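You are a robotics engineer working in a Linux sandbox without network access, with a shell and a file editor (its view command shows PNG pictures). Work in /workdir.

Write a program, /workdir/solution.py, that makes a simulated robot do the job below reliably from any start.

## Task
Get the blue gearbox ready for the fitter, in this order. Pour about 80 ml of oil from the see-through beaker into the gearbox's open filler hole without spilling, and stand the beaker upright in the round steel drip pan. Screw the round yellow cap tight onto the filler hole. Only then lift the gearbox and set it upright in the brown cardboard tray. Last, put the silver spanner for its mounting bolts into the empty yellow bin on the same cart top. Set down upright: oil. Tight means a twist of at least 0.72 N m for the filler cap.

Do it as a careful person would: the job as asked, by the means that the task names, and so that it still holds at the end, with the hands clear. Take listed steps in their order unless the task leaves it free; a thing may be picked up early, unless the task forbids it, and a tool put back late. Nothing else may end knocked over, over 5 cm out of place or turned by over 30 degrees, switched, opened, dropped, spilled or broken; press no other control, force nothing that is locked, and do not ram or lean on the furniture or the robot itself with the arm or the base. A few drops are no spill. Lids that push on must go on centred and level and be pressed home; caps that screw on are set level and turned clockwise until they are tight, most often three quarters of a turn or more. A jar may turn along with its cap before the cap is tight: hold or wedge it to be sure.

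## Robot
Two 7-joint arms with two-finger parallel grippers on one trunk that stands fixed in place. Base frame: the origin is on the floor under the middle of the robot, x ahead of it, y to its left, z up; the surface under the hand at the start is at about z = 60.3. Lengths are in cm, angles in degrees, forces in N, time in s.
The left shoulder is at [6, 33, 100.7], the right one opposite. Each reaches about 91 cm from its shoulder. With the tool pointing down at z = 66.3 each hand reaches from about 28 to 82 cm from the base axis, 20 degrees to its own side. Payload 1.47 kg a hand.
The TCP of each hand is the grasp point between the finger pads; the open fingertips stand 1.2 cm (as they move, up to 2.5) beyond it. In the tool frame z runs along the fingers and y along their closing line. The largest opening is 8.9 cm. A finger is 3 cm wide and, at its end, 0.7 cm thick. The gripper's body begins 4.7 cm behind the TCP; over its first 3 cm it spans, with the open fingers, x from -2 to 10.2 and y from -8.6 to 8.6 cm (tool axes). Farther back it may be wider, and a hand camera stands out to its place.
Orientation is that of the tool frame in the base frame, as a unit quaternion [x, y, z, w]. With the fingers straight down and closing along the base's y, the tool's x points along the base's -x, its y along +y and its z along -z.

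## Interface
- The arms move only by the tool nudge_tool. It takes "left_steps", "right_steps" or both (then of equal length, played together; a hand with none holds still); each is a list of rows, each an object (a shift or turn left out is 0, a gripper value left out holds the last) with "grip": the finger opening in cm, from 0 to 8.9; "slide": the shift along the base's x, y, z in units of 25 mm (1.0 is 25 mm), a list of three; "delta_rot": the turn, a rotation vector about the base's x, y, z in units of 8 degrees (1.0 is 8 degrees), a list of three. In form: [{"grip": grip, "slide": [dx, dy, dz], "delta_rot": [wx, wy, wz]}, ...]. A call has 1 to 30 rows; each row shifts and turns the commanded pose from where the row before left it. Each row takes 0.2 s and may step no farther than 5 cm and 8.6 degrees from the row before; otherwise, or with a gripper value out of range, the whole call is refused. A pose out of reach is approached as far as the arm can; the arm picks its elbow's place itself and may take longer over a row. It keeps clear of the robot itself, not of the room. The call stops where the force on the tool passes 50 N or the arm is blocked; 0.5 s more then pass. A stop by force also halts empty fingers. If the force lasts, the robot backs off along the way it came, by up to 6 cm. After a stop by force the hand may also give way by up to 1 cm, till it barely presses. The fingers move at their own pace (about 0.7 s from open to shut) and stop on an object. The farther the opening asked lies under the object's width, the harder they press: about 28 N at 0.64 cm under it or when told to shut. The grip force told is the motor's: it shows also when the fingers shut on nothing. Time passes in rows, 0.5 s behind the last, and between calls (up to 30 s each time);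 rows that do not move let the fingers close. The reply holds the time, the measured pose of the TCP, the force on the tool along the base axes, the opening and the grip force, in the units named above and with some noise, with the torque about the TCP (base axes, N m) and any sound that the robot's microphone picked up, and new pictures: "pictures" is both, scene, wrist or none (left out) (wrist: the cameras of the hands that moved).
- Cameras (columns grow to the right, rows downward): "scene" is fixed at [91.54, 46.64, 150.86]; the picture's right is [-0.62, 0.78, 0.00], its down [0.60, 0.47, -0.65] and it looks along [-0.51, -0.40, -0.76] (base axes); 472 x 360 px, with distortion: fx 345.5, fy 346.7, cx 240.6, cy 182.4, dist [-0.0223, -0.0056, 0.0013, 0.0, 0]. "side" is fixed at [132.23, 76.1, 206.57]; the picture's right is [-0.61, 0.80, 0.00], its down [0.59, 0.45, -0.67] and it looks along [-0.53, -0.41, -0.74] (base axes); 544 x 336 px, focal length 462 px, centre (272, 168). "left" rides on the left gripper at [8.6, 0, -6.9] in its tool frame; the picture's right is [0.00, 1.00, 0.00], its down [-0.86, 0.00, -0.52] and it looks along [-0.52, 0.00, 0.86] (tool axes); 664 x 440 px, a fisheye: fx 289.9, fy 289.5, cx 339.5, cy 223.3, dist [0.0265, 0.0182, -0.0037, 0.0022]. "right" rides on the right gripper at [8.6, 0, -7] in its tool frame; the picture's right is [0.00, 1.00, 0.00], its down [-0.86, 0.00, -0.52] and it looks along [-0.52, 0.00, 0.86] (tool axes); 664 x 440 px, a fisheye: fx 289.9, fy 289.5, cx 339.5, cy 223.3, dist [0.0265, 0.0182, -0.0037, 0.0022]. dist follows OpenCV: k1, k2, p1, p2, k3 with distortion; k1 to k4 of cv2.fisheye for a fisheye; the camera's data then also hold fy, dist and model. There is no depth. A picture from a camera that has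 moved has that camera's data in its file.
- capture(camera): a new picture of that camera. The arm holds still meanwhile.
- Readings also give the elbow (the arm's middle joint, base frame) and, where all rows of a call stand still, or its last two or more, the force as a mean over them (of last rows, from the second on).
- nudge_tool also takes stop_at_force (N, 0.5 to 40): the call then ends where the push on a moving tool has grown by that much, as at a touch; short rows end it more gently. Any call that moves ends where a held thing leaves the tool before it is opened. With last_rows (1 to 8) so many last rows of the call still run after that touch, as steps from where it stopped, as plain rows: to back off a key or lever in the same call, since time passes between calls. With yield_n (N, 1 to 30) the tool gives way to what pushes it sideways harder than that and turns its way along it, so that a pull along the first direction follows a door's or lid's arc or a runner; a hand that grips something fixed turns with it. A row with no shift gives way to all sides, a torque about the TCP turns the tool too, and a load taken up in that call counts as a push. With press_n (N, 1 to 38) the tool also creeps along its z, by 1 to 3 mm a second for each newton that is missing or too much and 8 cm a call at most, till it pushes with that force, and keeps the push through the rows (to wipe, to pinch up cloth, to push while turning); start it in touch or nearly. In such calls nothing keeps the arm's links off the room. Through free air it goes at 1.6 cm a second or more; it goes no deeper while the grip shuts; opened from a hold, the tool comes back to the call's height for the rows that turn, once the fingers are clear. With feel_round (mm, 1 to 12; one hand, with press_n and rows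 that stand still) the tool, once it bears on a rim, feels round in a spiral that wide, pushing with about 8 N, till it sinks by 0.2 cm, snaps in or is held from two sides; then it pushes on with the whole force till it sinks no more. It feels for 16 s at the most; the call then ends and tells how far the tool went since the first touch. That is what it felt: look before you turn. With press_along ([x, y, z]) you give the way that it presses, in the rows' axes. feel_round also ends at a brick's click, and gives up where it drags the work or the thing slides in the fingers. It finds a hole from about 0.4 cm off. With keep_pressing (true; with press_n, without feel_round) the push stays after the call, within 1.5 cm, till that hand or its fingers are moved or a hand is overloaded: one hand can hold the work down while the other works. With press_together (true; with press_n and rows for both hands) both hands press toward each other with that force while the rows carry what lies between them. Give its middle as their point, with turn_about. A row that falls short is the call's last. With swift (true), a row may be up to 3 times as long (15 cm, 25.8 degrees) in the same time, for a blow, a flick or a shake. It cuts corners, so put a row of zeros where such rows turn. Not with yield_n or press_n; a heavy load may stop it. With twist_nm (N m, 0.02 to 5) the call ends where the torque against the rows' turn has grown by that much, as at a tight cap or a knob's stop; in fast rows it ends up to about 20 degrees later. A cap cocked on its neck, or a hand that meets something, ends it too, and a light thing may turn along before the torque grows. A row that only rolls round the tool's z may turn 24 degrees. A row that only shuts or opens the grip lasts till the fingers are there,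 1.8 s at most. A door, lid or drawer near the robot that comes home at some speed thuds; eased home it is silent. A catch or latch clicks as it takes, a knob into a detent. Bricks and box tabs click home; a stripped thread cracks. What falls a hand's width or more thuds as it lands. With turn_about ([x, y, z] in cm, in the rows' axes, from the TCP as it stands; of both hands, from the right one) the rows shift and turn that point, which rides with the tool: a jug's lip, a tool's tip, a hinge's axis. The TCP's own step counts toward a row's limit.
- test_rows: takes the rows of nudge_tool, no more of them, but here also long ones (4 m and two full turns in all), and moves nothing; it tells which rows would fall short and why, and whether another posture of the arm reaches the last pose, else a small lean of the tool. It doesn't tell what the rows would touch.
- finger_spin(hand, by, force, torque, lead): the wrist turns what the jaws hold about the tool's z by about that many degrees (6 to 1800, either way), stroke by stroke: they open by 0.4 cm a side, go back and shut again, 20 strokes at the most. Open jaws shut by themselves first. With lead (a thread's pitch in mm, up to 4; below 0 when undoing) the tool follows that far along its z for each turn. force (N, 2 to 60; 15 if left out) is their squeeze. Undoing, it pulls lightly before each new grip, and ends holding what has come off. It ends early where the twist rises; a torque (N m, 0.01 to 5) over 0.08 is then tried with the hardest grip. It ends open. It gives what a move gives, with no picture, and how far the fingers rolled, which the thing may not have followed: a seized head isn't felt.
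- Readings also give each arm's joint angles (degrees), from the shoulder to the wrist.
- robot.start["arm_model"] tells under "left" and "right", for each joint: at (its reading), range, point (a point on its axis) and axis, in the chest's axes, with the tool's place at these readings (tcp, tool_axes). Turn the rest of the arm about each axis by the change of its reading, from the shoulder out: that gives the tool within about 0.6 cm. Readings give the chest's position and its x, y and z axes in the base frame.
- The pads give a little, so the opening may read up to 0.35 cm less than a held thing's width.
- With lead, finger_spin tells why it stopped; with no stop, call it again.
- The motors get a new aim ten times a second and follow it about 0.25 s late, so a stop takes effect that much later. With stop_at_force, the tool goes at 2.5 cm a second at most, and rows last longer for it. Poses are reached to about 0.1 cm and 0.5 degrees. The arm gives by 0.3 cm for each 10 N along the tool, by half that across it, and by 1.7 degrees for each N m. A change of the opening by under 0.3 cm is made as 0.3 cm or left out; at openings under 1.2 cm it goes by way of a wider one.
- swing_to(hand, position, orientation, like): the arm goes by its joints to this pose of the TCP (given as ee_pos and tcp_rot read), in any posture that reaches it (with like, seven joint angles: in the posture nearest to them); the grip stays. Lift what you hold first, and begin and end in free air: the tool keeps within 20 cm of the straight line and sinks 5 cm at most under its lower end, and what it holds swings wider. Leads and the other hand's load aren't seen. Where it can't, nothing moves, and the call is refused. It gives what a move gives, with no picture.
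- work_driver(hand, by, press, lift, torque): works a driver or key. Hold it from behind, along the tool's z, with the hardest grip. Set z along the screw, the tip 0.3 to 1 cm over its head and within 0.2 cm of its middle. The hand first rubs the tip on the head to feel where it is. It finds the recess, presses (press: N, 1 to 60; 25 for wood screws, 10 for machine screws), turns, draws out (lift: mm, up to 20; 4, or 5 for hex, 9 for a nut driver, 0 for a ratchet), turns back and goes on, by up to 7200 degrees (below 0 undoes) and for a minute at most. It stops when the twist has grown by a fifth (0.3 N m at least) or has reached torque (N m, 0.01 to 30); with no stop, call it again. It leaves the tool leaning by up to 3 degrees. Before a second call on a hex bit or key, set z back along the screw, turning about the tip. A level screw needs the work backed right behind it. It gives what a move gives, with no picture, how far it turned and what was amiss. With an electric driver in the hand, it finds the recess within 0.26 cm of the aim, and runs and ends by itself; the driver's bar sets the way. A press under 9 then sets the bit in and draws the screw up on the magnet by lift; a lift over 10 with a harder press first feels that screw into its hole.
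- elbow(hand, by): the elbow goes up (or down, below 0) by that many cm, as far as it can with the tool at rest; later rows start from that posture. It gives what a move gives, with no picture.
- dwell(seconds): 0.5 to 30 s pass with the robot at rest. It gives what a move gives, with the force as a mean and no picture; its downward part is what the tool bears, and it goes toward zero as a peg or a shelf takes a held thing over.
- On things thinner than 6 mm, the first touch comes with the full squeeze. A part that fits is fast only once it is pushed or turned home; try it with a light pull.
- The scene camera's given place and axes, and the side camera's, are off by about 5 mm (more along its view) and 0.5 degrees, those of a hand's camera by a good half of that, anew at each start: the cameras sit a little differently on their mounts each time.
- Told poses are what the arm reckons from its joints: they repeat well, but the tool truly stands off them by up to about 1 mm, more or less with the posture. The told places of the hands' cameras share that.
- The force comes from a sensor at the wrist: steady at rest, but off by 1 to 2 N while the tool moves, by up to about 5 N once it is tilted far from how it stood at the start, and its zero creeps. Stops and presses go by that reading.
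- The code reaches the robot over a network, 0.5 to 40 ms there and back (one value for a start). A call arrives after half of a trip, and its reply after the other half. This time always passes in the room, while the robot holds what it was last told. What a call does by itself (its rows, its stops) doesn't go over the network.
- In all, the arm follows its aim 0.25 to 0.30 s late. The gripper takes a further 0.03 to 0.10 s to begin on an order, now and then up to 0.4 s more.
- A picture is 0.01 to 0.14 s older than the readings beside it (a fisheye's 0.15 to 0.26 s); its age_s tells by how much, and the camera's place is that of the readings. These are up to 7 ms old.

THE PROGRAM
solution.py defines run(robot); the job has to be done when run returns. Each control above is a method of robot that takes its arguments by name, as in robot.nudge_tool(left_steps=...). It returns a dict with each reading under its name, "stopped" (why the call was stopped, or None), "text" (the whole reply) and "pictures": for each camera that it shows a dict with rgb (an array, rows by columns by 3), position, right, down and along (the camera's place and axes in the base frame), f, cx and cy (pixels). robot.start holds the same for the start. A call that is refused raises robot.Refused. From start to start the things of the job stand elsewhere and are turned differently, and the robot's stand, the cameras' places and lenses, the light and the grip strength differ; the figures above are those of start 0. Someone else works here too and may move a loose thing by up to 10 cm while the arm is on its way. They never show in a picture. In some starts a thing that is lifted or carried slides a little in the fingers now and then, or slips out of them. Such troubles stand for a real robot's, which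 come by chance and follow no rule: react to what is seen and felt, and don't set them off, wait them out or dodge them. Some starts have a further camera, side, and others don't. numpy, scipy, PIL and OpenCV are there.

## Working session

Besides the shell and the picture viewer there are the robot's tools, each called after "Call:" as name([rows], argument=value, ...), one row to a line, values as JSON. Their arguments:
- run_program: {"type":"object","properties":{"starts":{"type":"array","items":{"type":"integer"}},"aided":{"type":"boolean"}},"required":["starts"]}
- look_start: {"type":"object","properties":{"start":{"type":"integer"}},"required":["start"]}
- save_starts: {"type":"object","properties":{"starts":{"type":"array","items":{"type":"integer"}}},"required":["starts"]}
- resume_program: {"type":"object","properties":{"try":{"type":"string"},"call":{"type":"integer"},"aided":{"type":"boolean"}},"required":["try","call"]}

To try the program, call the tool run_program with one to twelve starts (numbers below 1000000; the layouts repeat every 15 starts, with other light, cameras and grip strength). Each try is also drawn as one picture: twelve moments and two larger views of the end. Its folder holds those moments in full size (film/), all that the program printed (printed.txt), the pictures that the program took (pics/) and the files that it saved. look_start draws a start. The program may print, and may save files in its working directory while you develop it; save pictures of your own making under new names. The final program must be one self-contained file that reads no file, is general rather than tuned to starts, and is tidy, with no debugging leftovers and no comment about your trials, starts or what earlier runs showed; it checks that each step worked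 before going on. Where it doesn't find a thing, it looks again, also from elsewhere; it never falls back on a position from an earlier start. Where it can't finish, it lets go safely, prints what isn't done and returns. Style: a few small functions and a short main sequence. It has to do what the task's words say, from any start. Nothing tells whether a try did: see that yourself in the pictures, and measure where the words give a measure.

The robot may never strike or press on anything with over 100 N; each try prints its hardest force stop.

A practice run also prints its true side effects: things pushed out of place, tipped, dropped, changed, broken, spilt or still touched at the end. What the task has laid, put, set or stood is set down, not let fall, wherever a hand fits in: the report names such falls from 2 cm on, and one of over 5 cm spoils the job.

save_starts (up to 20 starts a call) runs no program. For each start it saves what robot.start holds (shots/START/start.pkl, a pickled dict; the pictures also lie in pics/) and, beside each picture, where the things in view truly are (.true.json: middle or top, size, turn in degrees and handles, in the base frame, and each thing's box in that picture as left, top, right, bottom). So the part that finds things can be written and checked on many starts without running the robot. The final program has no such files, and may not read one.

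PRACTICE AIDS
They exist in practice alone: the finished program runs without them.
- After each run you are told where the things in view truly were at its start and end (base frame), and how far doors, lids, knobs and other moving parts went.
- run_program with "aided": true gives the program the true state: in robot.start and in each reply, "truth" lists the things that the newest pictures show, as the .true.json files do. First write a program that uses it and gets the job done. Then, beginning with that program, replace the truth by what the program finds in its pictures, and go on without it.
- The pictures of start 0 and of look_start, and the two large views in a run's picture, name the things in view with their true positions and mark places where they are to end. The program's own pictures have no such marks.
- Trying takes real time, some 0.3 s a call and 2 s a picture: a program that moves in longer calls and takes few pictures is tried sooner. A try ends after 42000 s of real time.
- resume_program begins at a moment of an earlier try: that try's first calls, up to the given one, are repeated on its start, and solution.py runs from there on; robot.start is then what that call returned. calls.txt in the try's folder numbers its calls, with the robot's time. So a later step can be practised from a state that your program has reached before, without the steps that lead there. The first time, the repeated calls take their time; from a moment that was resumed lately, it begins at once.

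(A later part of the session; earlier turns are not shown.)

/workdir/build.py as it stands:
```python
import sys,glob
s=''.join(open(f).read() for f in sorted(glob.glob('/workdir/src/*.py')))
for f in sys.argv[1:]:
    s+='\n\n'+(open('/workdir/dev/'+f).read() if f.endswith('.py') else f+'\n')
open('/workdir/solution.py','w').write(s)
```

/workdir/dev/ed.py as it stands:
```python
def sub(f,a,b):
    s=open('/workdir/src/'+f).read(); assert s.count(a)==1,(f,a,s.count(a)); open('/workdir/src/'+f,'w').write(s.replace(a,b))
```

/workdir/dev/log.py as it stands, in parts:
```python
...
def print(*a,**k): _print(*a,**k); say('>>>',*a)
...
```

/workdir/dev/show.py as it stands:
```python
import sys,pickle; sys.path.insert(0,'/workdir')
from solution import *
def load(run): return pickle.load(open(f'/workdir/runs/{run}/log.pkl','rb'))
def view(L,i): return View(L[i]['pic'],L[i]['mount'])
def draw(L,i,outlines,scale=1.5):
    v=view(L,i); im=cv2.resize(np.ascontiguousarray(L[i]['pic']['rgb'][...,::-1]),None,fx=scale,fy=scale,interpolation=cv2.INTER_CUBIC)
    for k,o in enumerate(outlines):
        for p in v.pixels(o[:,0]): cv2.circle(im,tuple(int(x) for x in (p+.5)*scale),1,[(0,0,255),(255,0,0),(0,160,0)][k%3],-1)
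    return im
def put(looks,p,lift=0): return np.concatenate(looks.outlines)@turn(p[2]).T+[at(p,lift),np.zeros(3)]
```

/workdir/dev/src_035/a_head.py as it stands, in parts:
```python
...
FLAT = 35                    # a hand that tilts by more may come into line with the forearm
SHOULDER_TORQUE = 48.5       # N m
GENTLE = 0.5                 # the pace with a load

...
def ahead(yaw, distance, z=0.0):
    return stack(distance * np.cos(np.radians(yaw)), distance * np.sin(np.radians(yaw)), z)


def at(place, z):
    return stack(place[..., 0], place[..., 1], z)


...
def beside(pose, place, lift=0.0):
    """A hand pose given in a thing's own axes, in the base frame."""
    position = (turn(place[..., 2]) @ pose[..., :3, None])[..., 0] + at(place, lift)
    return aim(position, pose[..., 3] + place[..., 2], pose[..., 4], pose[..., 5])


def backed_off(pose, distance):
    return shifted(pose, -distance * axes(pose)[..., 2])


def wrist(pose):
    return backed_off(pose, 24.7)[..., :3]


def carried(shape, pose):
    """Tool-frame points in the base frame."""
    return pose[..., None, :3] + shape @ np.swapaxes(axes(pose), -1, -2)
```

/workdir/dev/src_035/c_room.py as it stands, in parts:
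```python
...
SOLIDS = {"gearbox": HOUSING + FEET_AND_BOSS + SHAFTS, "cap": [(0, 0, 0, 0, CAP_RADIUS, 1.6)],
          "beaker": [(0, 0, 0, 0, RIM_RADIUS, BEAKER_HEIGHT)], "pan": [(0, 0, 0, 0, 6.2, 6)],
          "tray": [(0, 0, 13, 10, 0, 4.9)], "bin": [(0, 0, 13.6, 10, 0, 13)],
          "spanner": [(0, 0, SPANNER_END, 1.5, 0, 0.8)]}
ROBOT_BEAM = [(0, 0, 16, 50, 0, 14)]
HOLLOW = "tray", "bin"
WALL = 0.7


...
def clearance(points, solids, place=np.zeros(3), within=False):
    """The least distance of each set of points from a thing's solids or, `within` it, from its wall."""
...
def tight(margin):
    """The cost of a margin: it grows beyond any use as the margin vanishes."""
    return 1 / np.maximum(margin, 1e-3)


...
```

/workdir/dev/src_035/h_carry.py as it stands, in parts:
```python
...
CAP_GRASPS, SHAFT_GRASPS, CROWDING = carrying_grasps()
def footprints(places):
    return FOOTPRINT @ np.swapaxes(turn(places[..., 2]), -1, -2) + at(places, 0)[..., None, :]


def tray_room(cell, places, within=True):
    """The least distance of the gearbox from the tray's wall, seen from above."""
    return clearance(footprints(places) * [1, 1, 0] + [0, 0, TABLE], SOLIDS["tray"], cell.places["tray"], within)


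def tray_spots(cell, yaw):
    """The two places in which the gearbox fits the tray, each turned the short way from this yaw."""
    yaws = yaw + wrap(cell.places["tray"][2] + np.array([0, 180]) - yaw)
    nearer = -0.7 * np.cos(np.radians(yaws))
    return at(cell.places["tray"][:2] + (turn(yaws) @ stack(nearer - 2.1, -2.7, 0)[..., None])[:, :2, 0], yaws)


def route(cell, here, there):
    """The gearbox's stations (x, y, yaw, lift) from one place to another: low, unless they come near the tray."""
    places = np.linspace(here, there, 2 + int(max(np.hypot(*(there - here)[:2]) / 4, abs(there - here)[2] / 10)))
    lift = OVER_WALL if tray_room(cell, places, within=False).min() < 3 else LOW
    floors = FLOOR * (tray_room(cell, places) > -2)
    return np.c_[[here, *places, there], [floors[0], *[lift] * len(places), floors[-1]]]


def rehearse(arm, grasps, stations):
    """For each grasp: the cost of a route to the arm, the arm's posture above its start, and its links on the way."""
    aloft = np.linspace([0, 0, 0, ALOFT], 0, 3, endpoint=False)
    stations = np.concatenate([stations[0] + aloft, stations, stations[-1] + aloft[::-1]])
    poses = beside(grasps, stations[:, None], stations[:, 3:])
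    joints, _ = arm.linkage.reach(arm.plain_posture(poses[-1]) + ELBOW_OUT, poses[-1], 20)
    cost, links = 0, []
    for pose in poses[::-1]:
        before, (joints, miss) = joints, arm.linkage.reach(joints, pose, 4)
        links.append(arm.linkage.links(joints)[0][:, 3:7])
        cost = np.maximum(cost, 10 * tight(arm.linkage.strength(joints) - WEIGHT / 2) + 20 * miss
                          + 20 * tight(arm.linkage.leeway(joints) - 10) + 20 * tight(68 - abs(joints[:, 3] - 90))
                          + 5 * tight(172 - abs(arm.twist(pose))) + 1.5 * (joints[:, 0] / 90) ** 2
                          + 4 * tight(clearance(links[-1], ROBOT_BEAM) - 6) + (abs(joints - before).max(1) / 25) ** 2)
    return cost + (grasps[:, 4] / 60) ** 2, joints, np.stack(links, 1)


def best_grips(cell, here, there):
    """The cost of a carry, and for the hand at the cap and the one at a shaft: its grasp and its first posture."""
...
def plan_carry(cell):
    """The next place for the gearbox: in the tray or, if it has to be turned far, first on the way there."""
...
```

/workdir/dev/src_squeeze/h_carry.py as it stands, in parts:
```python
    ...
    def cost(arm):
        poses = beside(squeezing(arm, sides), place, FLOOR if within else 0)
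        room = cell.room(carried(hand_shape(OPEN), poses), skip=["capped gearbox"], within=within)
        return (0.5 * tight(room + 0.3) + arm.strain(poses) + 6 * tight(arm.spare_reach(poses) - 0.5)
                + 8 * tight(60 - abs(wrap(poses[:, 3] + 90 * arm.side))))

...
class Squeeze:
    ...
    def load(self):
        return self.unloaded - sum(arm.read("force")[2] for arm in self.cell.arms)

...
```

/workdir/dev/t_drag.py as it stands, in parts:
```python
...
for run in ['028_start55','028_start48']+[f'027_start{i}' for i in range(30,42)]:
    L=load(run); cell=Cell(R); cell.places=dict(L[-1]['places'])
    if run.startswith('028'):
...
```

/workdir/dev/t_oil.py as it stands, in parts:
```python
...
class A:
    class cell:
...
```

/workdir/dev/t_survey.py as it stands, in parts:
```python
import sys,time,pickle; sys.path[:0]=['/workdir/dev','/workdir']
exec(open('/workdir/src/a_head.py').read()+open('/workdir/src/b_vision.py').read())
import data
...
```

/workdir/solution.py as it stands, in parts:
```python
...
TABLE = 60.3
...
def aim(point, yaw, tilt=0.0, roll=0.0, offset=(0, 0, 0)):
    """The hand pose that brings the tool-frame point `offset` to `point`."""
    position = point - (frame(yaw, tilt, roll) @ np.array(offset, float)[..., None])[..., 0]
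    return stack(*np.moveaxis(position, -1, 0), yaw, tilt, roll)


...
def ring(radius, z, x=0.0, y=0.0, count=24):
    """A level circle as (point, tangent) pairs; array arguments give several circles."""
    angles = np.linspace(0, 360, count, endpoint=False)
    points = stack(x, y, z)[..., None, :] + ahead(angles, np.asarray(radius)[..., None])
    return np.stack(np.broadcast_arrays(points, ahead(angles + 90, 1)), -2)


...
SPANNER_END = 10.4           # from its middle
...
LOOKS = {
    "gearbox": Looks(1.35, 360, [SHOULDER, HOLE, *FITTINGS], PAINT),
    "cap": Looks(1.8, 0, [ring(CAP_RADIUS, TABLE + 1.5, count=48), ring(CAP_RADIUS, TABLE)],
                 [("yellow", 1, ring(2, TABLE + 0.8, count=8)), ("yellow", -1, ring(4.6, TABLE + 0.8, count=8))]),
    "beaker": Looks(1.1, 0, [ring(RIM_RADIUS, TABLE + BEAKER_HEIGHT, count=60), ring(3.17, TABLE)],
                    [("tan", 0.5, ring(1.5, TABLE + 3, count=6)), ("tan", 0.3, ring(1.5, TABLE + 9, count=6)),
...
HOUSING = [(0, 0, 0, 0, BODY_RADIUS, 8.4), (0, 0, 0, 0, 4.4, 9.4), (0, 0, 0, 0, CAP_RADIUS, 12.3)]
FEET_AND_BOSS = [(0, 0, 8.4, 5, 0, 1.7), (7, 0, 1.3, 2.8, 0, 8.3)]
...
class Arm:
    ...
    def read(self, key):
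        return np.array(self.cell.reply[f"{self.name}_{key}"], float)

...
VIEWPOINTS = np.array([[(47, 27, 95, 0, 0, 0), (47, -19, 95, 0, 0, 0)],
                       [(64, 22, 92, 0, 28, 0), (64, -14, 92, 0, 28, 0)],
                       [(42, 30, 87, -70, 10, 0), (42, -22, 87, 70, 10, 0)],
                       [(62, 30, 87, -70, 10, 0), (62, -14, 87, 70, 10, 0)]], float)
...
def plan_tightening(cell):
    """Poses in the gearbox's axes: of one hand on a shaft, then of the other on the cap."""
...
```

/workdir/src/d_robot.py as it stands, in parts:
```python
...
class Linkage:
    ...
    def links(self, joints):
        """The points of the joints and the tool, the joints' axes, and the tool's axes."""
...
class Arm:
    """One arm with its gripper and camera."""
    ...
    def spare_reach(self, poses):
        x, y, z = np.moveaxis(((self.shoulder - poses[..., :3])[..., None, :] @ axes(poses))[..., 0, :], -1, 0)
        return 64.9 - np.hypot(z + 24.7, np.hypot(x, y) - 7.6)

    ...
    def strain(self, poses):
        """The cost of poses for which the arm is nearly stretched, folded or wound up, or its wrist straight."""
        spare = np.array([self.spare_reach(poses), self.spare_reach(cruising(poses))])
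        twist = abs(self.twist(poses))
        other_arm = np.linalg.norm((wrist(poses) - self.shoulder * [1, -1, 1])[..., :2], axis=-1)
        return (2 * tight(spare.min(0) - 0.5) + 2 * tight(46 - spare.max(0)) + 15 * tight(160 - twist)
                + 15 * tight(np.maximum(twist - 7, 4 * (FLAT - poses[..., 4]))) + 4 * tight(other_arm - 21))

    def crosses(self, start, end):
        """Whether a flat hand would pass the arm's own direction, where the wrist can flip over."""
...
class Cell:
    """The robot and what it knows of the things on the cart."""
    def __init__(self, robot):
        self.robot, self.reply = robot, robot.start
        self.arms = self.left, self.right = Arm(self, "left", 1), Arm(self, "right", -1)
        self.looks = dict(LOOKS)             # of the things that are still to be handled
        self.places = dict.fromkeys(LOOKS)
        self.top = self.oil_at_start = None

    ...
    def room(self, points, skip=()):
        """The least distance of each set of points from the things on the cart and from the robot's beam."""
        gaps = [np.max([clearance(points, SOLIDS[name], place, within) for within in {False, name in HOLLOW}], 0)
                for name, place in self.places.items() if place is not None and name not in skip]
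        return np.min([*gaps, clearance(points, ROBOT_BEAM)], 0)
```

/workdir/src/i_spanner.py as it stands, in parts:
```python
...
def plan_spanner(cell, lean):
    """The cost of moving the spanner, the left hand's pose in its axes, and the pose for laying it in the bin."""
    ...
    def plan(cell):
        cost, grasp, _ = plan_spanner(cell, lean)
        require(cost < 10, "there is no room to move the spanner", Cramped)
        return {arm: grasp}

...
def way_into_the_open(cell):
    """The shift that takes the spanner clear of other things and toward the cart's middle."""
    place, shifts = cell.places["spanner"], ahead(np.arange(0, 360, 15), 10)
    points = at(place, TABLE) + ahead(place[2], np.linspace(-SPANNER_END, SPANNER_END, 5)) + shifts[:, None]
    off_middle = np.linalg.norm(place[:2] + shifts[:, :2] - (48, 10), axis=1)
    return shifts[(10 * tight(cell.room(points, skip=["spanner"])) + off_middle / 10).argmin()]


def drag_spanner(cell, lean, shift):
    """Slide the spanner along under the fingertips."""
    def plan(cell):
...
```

View /workdir/v/m1.png

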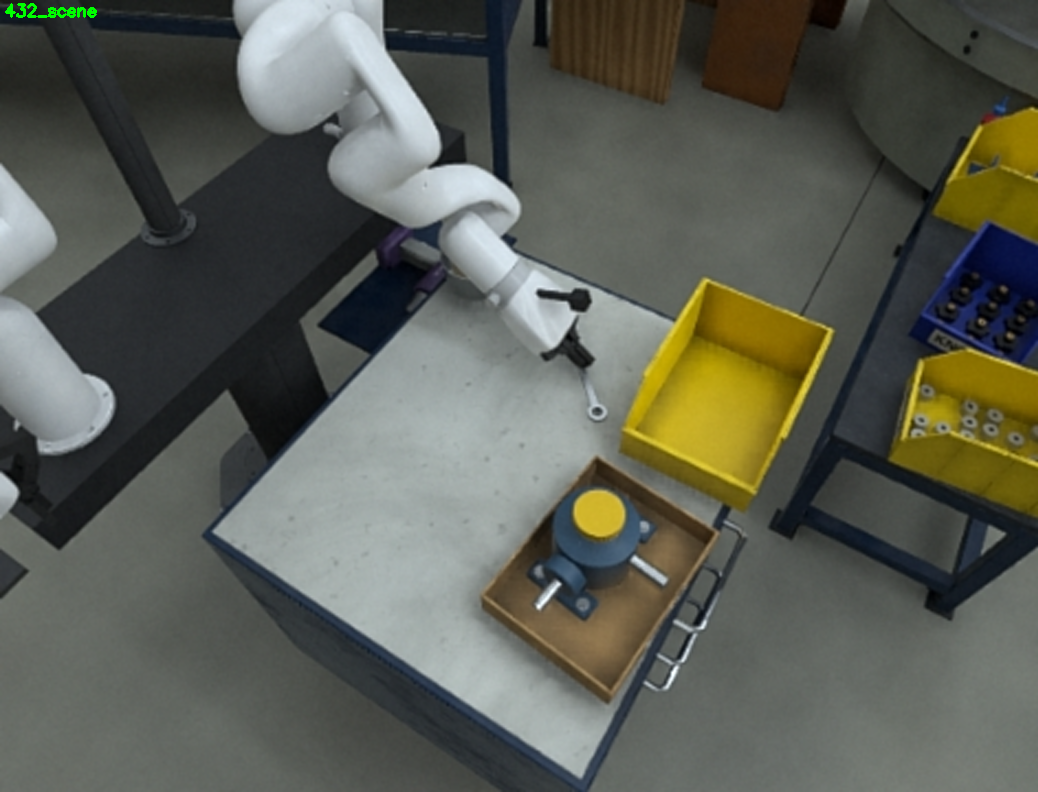

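```bash
cd /workdir && cp solution.py dev/old_sol.py && python3 - <<'E'
import sys
sys.path.insert(0,'dev')
from ed import sub
sub('c_room.py','''          "spanner": [(0, 0, SPANNER_END, 1.5, 0, 0.8)]}
ROBOT_BEAM = [(0, 0, 16, 50, 0, 14)]
HOLLOW = "tray", "bin"
WALL = 0.7
''','''          "spanner": [(0, 0, SPANNER_END, 1.5, 0, 0.8)], "robot": [(0, 0, 16, 50, 0, 14)]}
HOLLOW = "tray", "bin"
WALL = 0.7
WRIST_RADIUS = 4.5           # of its housing, whose middle lies somewhere on WRIST_CIRCLE in the tool frame
WRIST_CIRCLE = ring(WRIST_ASIDE, -WRIST_BEHIND, count=16)[:, 0]
''')
sub('a_head.py','''SHOULDER_TORQUE = 48.5       # N m
''','''WRIST_BEHIND, WRIST_ASIDE = 24.7, 7.6        # from the grasp point
SHOULDER_TORQUE = 48.5       # N m
''')
sub('a_head.py','backed_off(pose, 24.7)','backed_off(pose, WRIST_BEHIND)')
sub('d_robot.py','np.hypot(z + 24.7, np.hypot(x, y) - 7.6)','np.hypot(z + WRIST_BEHIND, np.hypot(x, y) - WRIST_ASIDE)')
sub('d_robot.py','''        """The cost of poses for which the arm is nearly stretched, folded or wound up, or its wrist straight."""
''','''        """The cost of poses in which the arm is nearly stretched, folded or wound up, or its wrist straight or cramped."""
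''')
sub('d_robot.py','''                + 15 * tight(np.maximum(twist - 7, 4 * (FLAT - poses[..., 4]))) + 4 * tight(other_arm - 21))
''','''                + 15 * tight(np.maximum(twist - 7, 4 * (FLAT - poses[..., 4]))) + 4 * tight(other_arm - 21)
                + tight(self.cell.room(carried(WRIST_CIRCLE, poses), skip=["robot"]) - WRIST_RADIUS))
''')
sub('d_robot.py','''        self.places = dict.fromkeys(LOOKS)
''','''        self.places = dict(dict.fromkeys(LOOKS), robot=np.zeros(3))
''')
sub('d_robot.py','''        """The least distance of each set of points from the things on the cart and from the robot's beam."""
        gaps = [np.max([clearance(points, SOLIDS[name], place, within) for within in {False, name in HOLLOW}], 0)
                for name, place in self.places.items() if place is not None and name not in skip]
        return np.min([*gaps, clearance(points, ROBOT_BEAM)], 0)
''','''        """The least distance of each set of points from the things on the cart and from the robot's body."""
        return np.min([np.max([clearance(points, SOLIDS[name], place, within) for within in {False, name in HOLLOW}], 0)
                       for name, place in self.places.items() if place is not None and name not in skip], 0)
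''')
sub('h_carry.py','''                          + 4 * tight(clearance(links[-1], ROBOT_BEAM) - 6) + (abs(joints - before).max(1) / 25) ** 2)
''','''                          + 4 * tight(clearance(links[-1], SOLIDS["robot"]) - 6) + (abs(joints - before).max(1) / 25) ** 2
                          + 3 * tight(arm.cell.room(links[-1][:, 1:2], skip=["gearbox"]) - WRIST_RADIUS - 1))
''')
E
python3 build.py; grep -n ROBOT_BEAM solution.py; cat > dev/t_wr.py <<'E'
import sys,pickle,importlib,time; sys.path.insert(0,'/workdir'); sys.path.insert(0,'/workdir/dev')
import numpy as np
import solution as N, old_sol as O
np.set_printoptions(precision=0,suppress=True)
T=pickle.load(open('/workdir/dev/truths.pkl','rb'))
class R: start=pickle.load(open('/workdir/shots/0/start.pkl','rb'))
def mk(S,t,late=True):
    c=S.Cell(R); c.places.update({k:np.array(v,float) for k,v in t.items()}); c.places['bin'][2]+=90
    if late: c.places['beaker']=c.places['pan']; del c.places['cap']
    return c
for S in (N,O):
    S.Arm.grip=lambda *a:None
    def ch(cost,w,S=S):
        S.LAST=cost.min(); return np.unravel_index(cost.argmin(),cost.shape)
    S.cheapest=ch
def wr(c,pose): return float(c.room(N.carried(N.WRIST_CIRCLE,pose),skip=['robot'])-4)
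if __name__=='__main__':
  rng=np.random.default_rng(0)
  for n,t in T.items():
    s=f'{n:2d}'
    for k in range(6):
        d=np.r_[rng.uniform(-7,7,2),rng.uniform(-180,180)]*(k>0); out=[]
        for S in (O,N):
            c=mk(S,t); c.places['gearbox']+=d
            p=S.plan_tightening(c); a,g=next(iter(p.items()))
            cn=mk(N,t); out.append(f"{S.LAST:.1f}/{a.name[0]}{g[4]:.0f}/w{wr(cn,N.beside(g,c.places['gearbox'])):.0f}")
        s+=' | '+' '.join(out)
    print(s,flush=True)
E
cd dev && OMP_NUM_THREADS=1 python3 t_wr.py
```

```text
 0 | 2.8/r65/w12 2.9/r65/w12 | 2.6/l65/w-3 3.5/l45/w7 | 3.2/r65/w2 3.8/r55/w6 | 3.1/l55/w-4 3.9/l30/w7 | 2.6/r65/w17 2.7/r65/w17 | 3.0/r65/w1 3.6/r55/w5
 1 | 2.5/r65/w21 2.6/r65/w21 | 2.8/r65/w9 3.0/r65/w9 | 2.4/l65/w2 2.8/l65/w4 | 3.6/r55/w18 3.7/r55/w18 | 3.1/l45/w-2 3.8/l30/w4 | 2.7/l65/w3 3.0/l55/w5
 2 | 2.3/r65/w21 2.4/r65/w21 | 2.7/r65/w17 2.8/r65/w17 | 3.1/r65/w8 3.3/r65/w8 | 2.5/l65/w0 3.1/l45/w8 | 2.8/l65/w-0 4.0/l55/w2 | 5.6/l30/w4 5.9/l30/w4
 3 | 5.3/l45/w9 5.5/l45/w11 | 2.6/r65/w24 2.7/r65/w24 | 2.6/r65/w21 2.7/r65/w21 | 2.6/l65/w-3 3.9/l55/w2 | 2.5/r65/w10 2.7/r65/w10 | 10.0/r30/w18 10.1/r30/w18
 4 | 2.8/r65/w1 3.2/l65/w3 | 1002.7/l65/w27 1002.8/l65/w27 | 2.3/l65/w3 2.9/l65/w3 | 3.1/l65/w-4 4.3/l45/w5 | 2.4/l65/w3 2.9/l65/w3 | 2.3/l65/w-1 2.9/l65/w3
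 5 | 2.7/l45/w3 3.1/l45/w3 | 2.4/r65/w18 2.5/r65/w18 | 2.6/r65/w11 2.8/r65/w11 | 3.0/l45/w-1 4.1/l30/w5 | 4.2/l30/w6 4.5/l30/w6 | 3.2/r55/w26 3.3/r55/w26
 6 | 2.4/r65/w21 2.5/r65/w21 | 3.7/l65/w5 3.9/l65/w5 | 3.2/l45/w0 3.7/r45/w23 | 5.5/l45/w-1 10.5/r30/w11 | 2.7/l65/w3 3.0/l55/w6 | 2.2/l65/w-0 2.8/l55/w7
 7 | 2.6/r65/w16 2.7/r65/w16 | 2.6/r65/w9 2.7/r65/w18 | 3.8/l45/w2 4.5/l45/w2 | 2.7/r65/w4 3.0/r65/w4 | 2.5/r65/w12 2.7/r65/w12 | 2.6/l65/w-5 3.8/l45/w3
 8 | 2.7/l65/w2 2.9/r65/w18 | 2.2/l65/w2 2.8/l55/w6 | 3.2/r65/w25 3.3/r65/w25 | 3.7/l30/w12 3.9/l30/w12 | 2.2/l65/w6 2.5/l65/w6 | 2.6/r65/w21 2.7/r65/w21
 9 | 2.6/r65/w9 2.7/r65/w12 | 3.3/l45/w-2 3.7/r45/w11 | 3.7/l30/w6 3.9/l30/w6 | 3.2/l65/w2 3.5/l30/w5 | 2.6/r65/w16 2.7/r65/w16 | 3.4/r65/w6 3.7/r65/w6
10 | 2.3/l65/w-3 3.0/l55/w5 | 2.3/r65/w5 2.6/r65/w5 | 2.4/l65/w1 2.8/l65/w4 | 2.3/l65/w1 2.8/l65/w3 | 3.0/r65/w5 3.3/r65/w5 | 3.3/r65/w29 3.4/r65/w29
11 | 3.1/l65/w-4 4.3/l45/w5 | 3.3/r65/w1 3.9/r65/w2 | 2.9/r65/w23 3.0/r65/w23 | 3.7/l55/w-3 4.6/l45/w3 | 2.9/r65/w18 3.0/r65/w18 | 2.6/l65/w4 2.9/l65/w4
12 | 2.8/r65/w21 2.9/r65/w21 | 2.9/l45/w-0 3.5/l30/w6 | 3.0/l65/w7 3.3/l65/w7 | 2.4/l65/w-0 3.0/l45/w4 | 3.1/r65/w24 3.2/r65/w24 | 2.5/r65/w22 2.6/r65/w22
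13 | 3.0/r65/w11 3.1/r65/w11 | 2.5/l65/w-4 3.4/l45/w4 | 3.4/r55/w4 3.7/r55/w4 | 2.3/r65/w19 2.4/r65/w19 | 1002.4/l65/w3 1002.7/l65/w5 | 2.6/r65/w24 2.7/r65/w24
14 | 2.8/r65/w16 2.9/r65/w16 | 4.7/l45/w2 5.4/l45/w2 | 2.8/l65/w-2 3.5/r55/w9 | 1004.2/l30/w18 1004.3/l30/w18 | 3.1/r65/w10 3.3/r65/w10 | 2.4/l65/w5 2.7/l65/w5
```

```bash
cd /workdir/dev && cat > t_wr2.py <<'E'
from t_wr import *
rng=np.random.default_rng(1)
tot=bad=0
for n,t in T.items():
    for k in range(24):
        d=np.r_[rng.uniform(-7,7,2),rng.uniform(-180,180)]
        c=mk(N,t); c.places['gearbox']+=d; g=c.places['gearbox']
        if c.room(N.footprints(g),skip=['gearbox'])<1 or N.footprints(g)[:30,0].min()<{0:21,4:21,3:31,6:31,12:31}.get(n,26): continue
        tot+=1
        N.plan_tightening(c)
        if N.LAST>12: bad+=1; print(n,g,round(N.LAST,1),{k:v for k,v in c.places.items() if k in('pan','tray')},flush=True)
print(bad,tot)
E
OMP_NUM_THREADS=1 python3 t_wr2.py
```

```text
0 [  33.   -1. -203.] 25.3 {'pan': array([25., 27.,  8.]), 'tray': array([67.,  2., 85.])}
13 [  33.   -3. -257.] 1003.2 {'pan': array([  32.,   21., -166.]), 'tray': array([77.,  6.,  0.])}
14 [  32.   -4. -279.] 17.6 {'pan': array([30., 16., -2.]), 'tray': array([76.,  2., 93.])}
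3 225
```

```bash
cd /workdir/dev && cat > t_wr3.py <<'E'
from t_wr import *
def wmin(c,st,G):
    return min(float((c.room(N.rehearse(c.arms[a.name=='right'],g[None],st)[2][0][:,1:2],skip=['gearbox','robot'])-4).min()) for a,(g,q) in G.items())
for n,t in T.items():
    s=f'{n:2d}'
    for S in (O,N):
        c=mk(S,t); s+=' ||'
        for i in range(4):
            h=c.places['gearbox']; g=S.plan_carry(c); st=S.route(c,h,g); cost,G=S.best_grips(c,h,g)
            cn=mk(N,t)
            s+=f" c{cost:.1f} "+','.join(f'{a.name[0]}{x[0][4]:.0f}' for a,x in G.items())+f' w{wmin(cn,st,G):.1f}'
            c.places['gearbox']=g
            if S.tray_room(c,g)>0: break
    print(s,flush=True)
E
OMP_NUM_THREADS=1 timeout 570 python3 t_wr3.py
```

```text
 0 || c10.0 r20,l-32 w10.3 c7.3 l20,r-32 w20.5 || c10.4 r20,l-32 w10.3 c7.6 l20,r-32 w20.5
 1 || c10.2 l40,r34 w14.6 || c11.4 l40,r34 w14.6
 2 || c10.2 l55,r-18 w11.3 || c10.6 l40,r-18 w13.9
 3 || c11.9 r20,l34 w9.8 || c12.4 r20,l34 w9.8
 4 || c8.6 l40,r-32 w14.8 || c9.2 l40,r-32 w14.8
 5 || c6.3 r20,l-44 w9.7 c24.4 r55,l56 w8.1 || c6.7 r40,l-32 w12.6 c24.7 r55,l56 w8.1
 6 || c5.9 l40,r-32 w13.9 c13.5 l55,r-32 w9.1 || c6.2 l40,r-32 w13.9 c14.0 l55,r-32 w9.1
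 7 || c7.5 l20,r-32 w24.2 c11.7 r55,l45 w11.0 || c7.7 l20,r-32 w24.2 c13.2 r55,l45 w11.0
 8 || c9.6 l55,r-32 w10.5 || c10.3 l40,r-32 w14.5
 9 || c9.3 r40,l34 w10.1 || c10.3 r40,l34 w10.1
10 || c7.4 l0,r-18 w17.0 c12.7 r20,l-32 w8.6 || c7.7 l0,r-18 w17.0 c13.0 r20,l-32 w8.6
11 || c8.5 l20,r-32 w20.5 || c8.9 l20,r-32 w20.5
12 || c12.0 l40,r-18 w21.7 c13.0 l55,r-32 w11.1 || c12.2 l40,r-18 w21.7 c13.5 l55,r-32 w11.1
13 || c10.2 l40,r-32 w13.4 || c10.9 l40,r-32 w13.4
14 || c10.4 r40,l-18 w13.4 c7.7 l40,r-32 w13.9 || c10.7 r40,l-18 w13.4 c8.0 l40,r-32 w13.9
```

```bash
cd /workdir/dev && sed -i "s/cell.places=dict(L\[-1\]\['places'\])/cell.places.update(L[-1]['places'])/" t_drag.py && OMP_NUM_THREADS=1 timeout 570 python3 t_drag.py
```

```text
(no output)
```

```bash
cd /workdir/dev && cat > t_drag2.py <<'E'
from t_wr import *
from collections import Counter
class Got(Exception): pass
def trial(S,cell):
    def ap(c,n,plan,**k): raise Got(plan(c))
    S.approach=ap
    if S.plan_spanner(cell,0)[0]<10: return 'pick'
    try: S.drag_spanner(cell,0,S.way_into_the_open(cell))
    except Got as e: return 'drag' if S.LAST<20 else 'none'
rng=np.random.default_rng(0)
for n,t in T.items():
    cs=[mk(S,t) for S in (O,N)]
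    for c in cs: c.places['gearbox']=N.tray_spots(cs[1],0)[0]
    cell=cs[1]; b=cell.places['bin']; res=Counter(); tries=0
    while sum(res.values())<10 and tries<5000:
        tries+=1
        p=np.r_[b[:2]+rng.uniform(-25,25,2),rng.uniform(0,360)]
        pts=N.at(p,N.TABLE)+N.ahead(p[2],np.linspace(-10,10,9))
        for c in cs: c.places['spanner']=p
        g=N.clearance(pts,N.SOLIDS['bin'],b)
        if 1<g<5 and cell.room(pts,skip=['spanner'])>1 and np.hypot(*(p[:2]-(45,25)))<np.hypot(*(b[:2]-(45,25)))-3:
            k=trial(O,cs[0]),trial(N,cs[1]); res[k]+=1
            if k[1]=='none': print('   none',p,b,cell.places['pan'])
    print(n,dict(res),flush=True)
E
OMP_NUM_THREADS=1 timeout 560 python3 t_drag2.py
```

```text
0 {('drag', 'drag'): 4, ('pick', 'pick'): 6}
1 {('pick', 'pick'): 8, ('drag', 'drag'): 2}
2 {('pick', 'pick'): 8, ('drag', 'drag'): 2}
   none [ 73.  26. 358.] [75. 38.  0.] [ 38.  27. -88.]
3 {('pick', 'pick'): 5, ('drag', 'drag'): 4, ('none', 'none'): 1}
4 {('drag', 'drag'): 7, ('pick', 'pick'): 3}
5 {('pick', 'pick'): 10}
6 {('pick', 'pick'): 8, ('drag', 'drag'): 2}
7 {('drag', 'drag'): 5, ('pick', 'pick'): 5}
8 {('pick', 'pick'): 6, ('drag', 'drag'): 4}
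9 {('drag', 'drag'): 3, ('pick', 'pick'): 7}
10 {('pick', 'pick'): 7, ('drag', 'drag'): 3}
11 {('pick', 'pick'): 9, ('drag', 'drag'): 1}
12 {('pick', 'pick'): 9, ('drag', 'drag'): 1}
13 {('drag', 'drag'): 5, ('pick', 'pick'): 5}
```

```bash
cd /workdir && python3 build.py && awk 'length>120{print FILENAME":"FNR": "length": "$0}' src/*.py; python3 -m pyflakes solution.py 2>&1 | head; python3 - <<'E'
import ast,re
s=open('/workdir/solution.py').read(); t=ast.parse(s)
names=[n.name for n in ast.walk(t) if isinstance(n,(ast.FunctionDef,ast.ClassDef))]
names+=[x.id for n in t.body if isinstance(n,ast.Assign) for tt in n.targets for x in ast.walk(tt) if isinstance(x,ast.Name)]
names+=[a.asname or a.name for n in t.body if isinstance(n,(ast.Import,ast.ImportFrom)) for a in n.names]
print('unused',[n for n in names if len(re.findall(r'\b'+n+r'\b',s))<2])
print('longest',sorted(((n.end_lineno-n.lineno+1,n.name) for n in ast.walk(t) if isinstance(n,ast.FunctionDef)),reverse=True)[:8])
E
grep -n -B3 -A1 "^# ------" solution.py | head -60
```

```text
src/d_robot.py:42: 125:             step = (effect @ np.linalg.solve(np.swapaxes(effect, 1, 2) @ effect + 1e-4 * np.eye(6), miss[..., None]))[..., 0]
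src/d_robot.py:92: 123:         """The cost of poses in which the arm is nearly stretched, folded or wound up, or its wrist straight or cramped."""
src/g_cap.py:79: 123:     room = np.minimum(cell.room(hold_points, skip=["gearbox"]), 3 * clearance(hold_points, HOUSING + FEET_AND_BOSS, place))
src/h_carry.py:19: 122:     shafts = aim(ahead(shaft, np.where(shaft, 8.6, 10.9), TABLE + 5.6), shaft + 180 * (tilt > 0), tilt, roll, (0, 0, 0.7))
src/h_carry.py:65: 122:                           + 4 * tight(clearance(links[-1], SOLIDS["robot"]) - 6) + (abs(joints - before).max(1) / 25) ** 2
src/h_carry.py:85: 125:             best = cost.min(), {upper: (CAP_GRASPS[cap], cap_joints[cap]), lower: (SHAFT_GRASPS[shaft], shaft_joints[shaft])}
python3.13: No module named pyflakes
unused []
longest [(26, 'search'), (23, 'tighten_cap'), (23, 'carry_gearbox'), (22, 'calibrate_cameras'), (21, 'move_spanner'), (20, 'survey'), (20, 'fit_cap'), (19, 'plan_tightening')]
39-        raise failure(complaint)
40-
41-
42:# ---------------------------------------------------------------- geometry
43-
--
118-    return pose[..., None, :3] + shape @ np.swapaxes(axes(pose), -1, -2)
119-
120-
121:# ---------------------------------------------------------------- what things look like
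122-
--
193-CAPPED_GEARBOX = LOOKS["gearbox"]._replace(outlines=[SHOULDER, ring(CAP_RADIUS, CAP_TOP, count=36), *FITTINGS])
194-
195-
196:# ---------------------------------------------------------------- seeing
197-
--
343-
344-
345-
346:# ---------------------------------------------------------------- room to move
347-
--
399-    return np.unravel_index(cost.argmin(), cost.shape)
400-
401-
402:# ---------------------------------------------------------------- the robot
403-
--
635-                       for name, place in self.places.items() if place is not None and name not in skip], 0)
636-
637-
638:# ---------------------------------------------------------------- finding things
639-
--
740-        arm.mount = values[2:]
741-
742-
743:# ---------------------------------------------------------------- the oil
744-
--
900-    raise Failed("the oil does not flow as it should")
901-
902-
903:# ---------------------------------------------------------------- the cap
904-
--
1014-    print(f"Tightened the cap with {twist:.2f} N m.")
1015-
1016-
1017:# ---------------------------------------------------------------- the gearbox
1018-
--
1228-    raise Failed("the gearbox does not get into the tray")
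1229-
1230-
1231:# ---------------------------------------------------------------- the spanner
1232-
--
```

```bash
cd /workdir && python3 - <<'E'
import sys
sys.path.insert(0,'dev')
from ed import sub
sub('d_robot.py','''            step = (effect @ np.linalg.solve(np.swapaxes(effect, 1, 2) @ effect + 1e-4 * np.eye(6), miss[..., None]))[..., 0]
''','''            damped = np.swapaxes(effect, 1, 2) @ effect + 1e-4 * np.eye(6)
            step = (effect @ np.linalg.solve(damped, miss[..., None]))[..., 0]
''')
sub('d_robot.py','''"""The cost of poses in which the arm is nearly stretched, folded or wound up, or its wrist straight or cramped."""''',
 '''"""The cost of poses that leave the arm stretched, folded or wound up, or its wrist straight or cramped."""''')
sub('g_cap.py','''    room = np.minimum(cell.room(hold_points, skip=["gearbox"]), 3 * clearance(hold_points, HOUSING + FEET_AND_BOSS, place))
''','''    room = np.minimum(cell.room(hold_points, skip=["gearbox"]),
                      3 * clearance(hold_points, HOUSING + FEET_AND_BOSS, place))
''')
sub('h_carry.py','''    shafts = aim(ahead(shaft, np.where(shaft, 8.6, 10.9), TABLE + 5.6), shaft + 180 * (tilt > 0), tilt, roll, (0, 0, 0.7))
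''','''    spots = ahead(shaft, np.where(shaft, 8.6, 10.9), TABLE + 5.6)
    shafts = aim(spots, shaft + 180 * (tilt > 0), tilt, roll, (0, 0, 0.7))
''')
sub('h_carry.py','''                          + 4 * tight(clearance(links[-1], SOLIDS["robot"]) - 6) + (abs(joints - before).max(1) / 25) ** 2
''','''                          + (abs(joints - before).max(1) / 25) ** 2
                          + 4 * tight(clearance(links[-1], SOLIDS["robot"]) - 6)
''')
sub('h_carry.py','''            best = cost.min(), {upper: (CAP_GRASPS[cap], cap_joints[cap]), lower: (SHAFT_GRASPS[shaft], shaft_joints[shaft])}
''','''            best = cost.min(), {upper: (CAP_GRASPS[cap], cap_joints[cap]),
                                lower: (SHAFT_GRASPS[shaft], shaft_joints[shaft])}
''')
s=open('src/b_vision.py').read().rstrip('\n')+'\n'; open('src/b_vision.py','w').write(s)
E
python3 build.py; awk 'length>120' solution.py | wc -l; grep -n -B4 "room to move$" solution.py; OMP_NUM_THREADS=1 python3 -c "
import solution as S, pickle
class R: start=pickle.load(open('shots/0/start.pkl','rb'))
c=S.Cell(R); print(c.left.strain(S.VIEWPOINTS[:,0]))
"; rm -rf dev/src_038; cp -r src dev/src_038
```

```text
0
340-    fits = [(*refine(views, looks, place, lift), score) for place, score in search(views, looks, low, high, lift)]
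341-    return max(((place, share + score) for place, share, score in fits), key=lambda fit: fit[1])
342-
343-
344:# ---------------------------------------------------------------- room to moveTraceback (most recent call last):
  File "<string>", line 4, in <module>
    c=S.Cell(R); print(c.left.strain(S.VIEWPOINTS[:,0]))
                       ~~~~~~~~~~~~~^^^^^^^^^^^^^^^^^^^
  File "/workdir/solution.py", line 496, in strain
    + tight(self.cell.room(carried(WRIST_CIRCLE, poses), skip=["robot"]) - WRIST_RADIUS))
            ~~~~~~~~~~~~~~^^^^^^^^^^^^^^^^^^^^^^^^^^^^^^^^^^^^^^^^^^^^^^
  File "/workdir/solution.py", line 633, in room
    return np.min([np.max([clearance(points, SOLIDS[name], place, within) for within in {False, name in HOLLOW}], 0)
           ~~~~~~^^^^^^^^^^^^^^^^^^^^^^^^^^^^^^^^^^^^^^^^^^^^^^^^^^^^^^^^^^^^^^^^^^^^^^^^^^^^^^^^^^^^^^^^^^^^^^^^^^^
                   for name, place in self.places.items() if place is not None and name not in skip], 0)
                   ^^^^^^^^^^^^^^^^^^^^^^^^^^^^^^^^^^^^^^^^^^^^^^^^^^^^^^^^^^^^^^^^^^^^^^^^^^^^^^^^^^^^^
    return _wrapreduction(a, np.minimum, 'min', axis, None, out,
                          keepdims=keepdims, initial=initial, where=where)
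    return ufunc.reduce(obj, axis, dtype, out, **passkwargs)
           ~~~~~~~~~~~~^^^^^^^^^^^^^^^^^^^^^^^^^^^^^^^^^^^^^
ValueError: zero-size array to reduction operation minimum which has no identity
```

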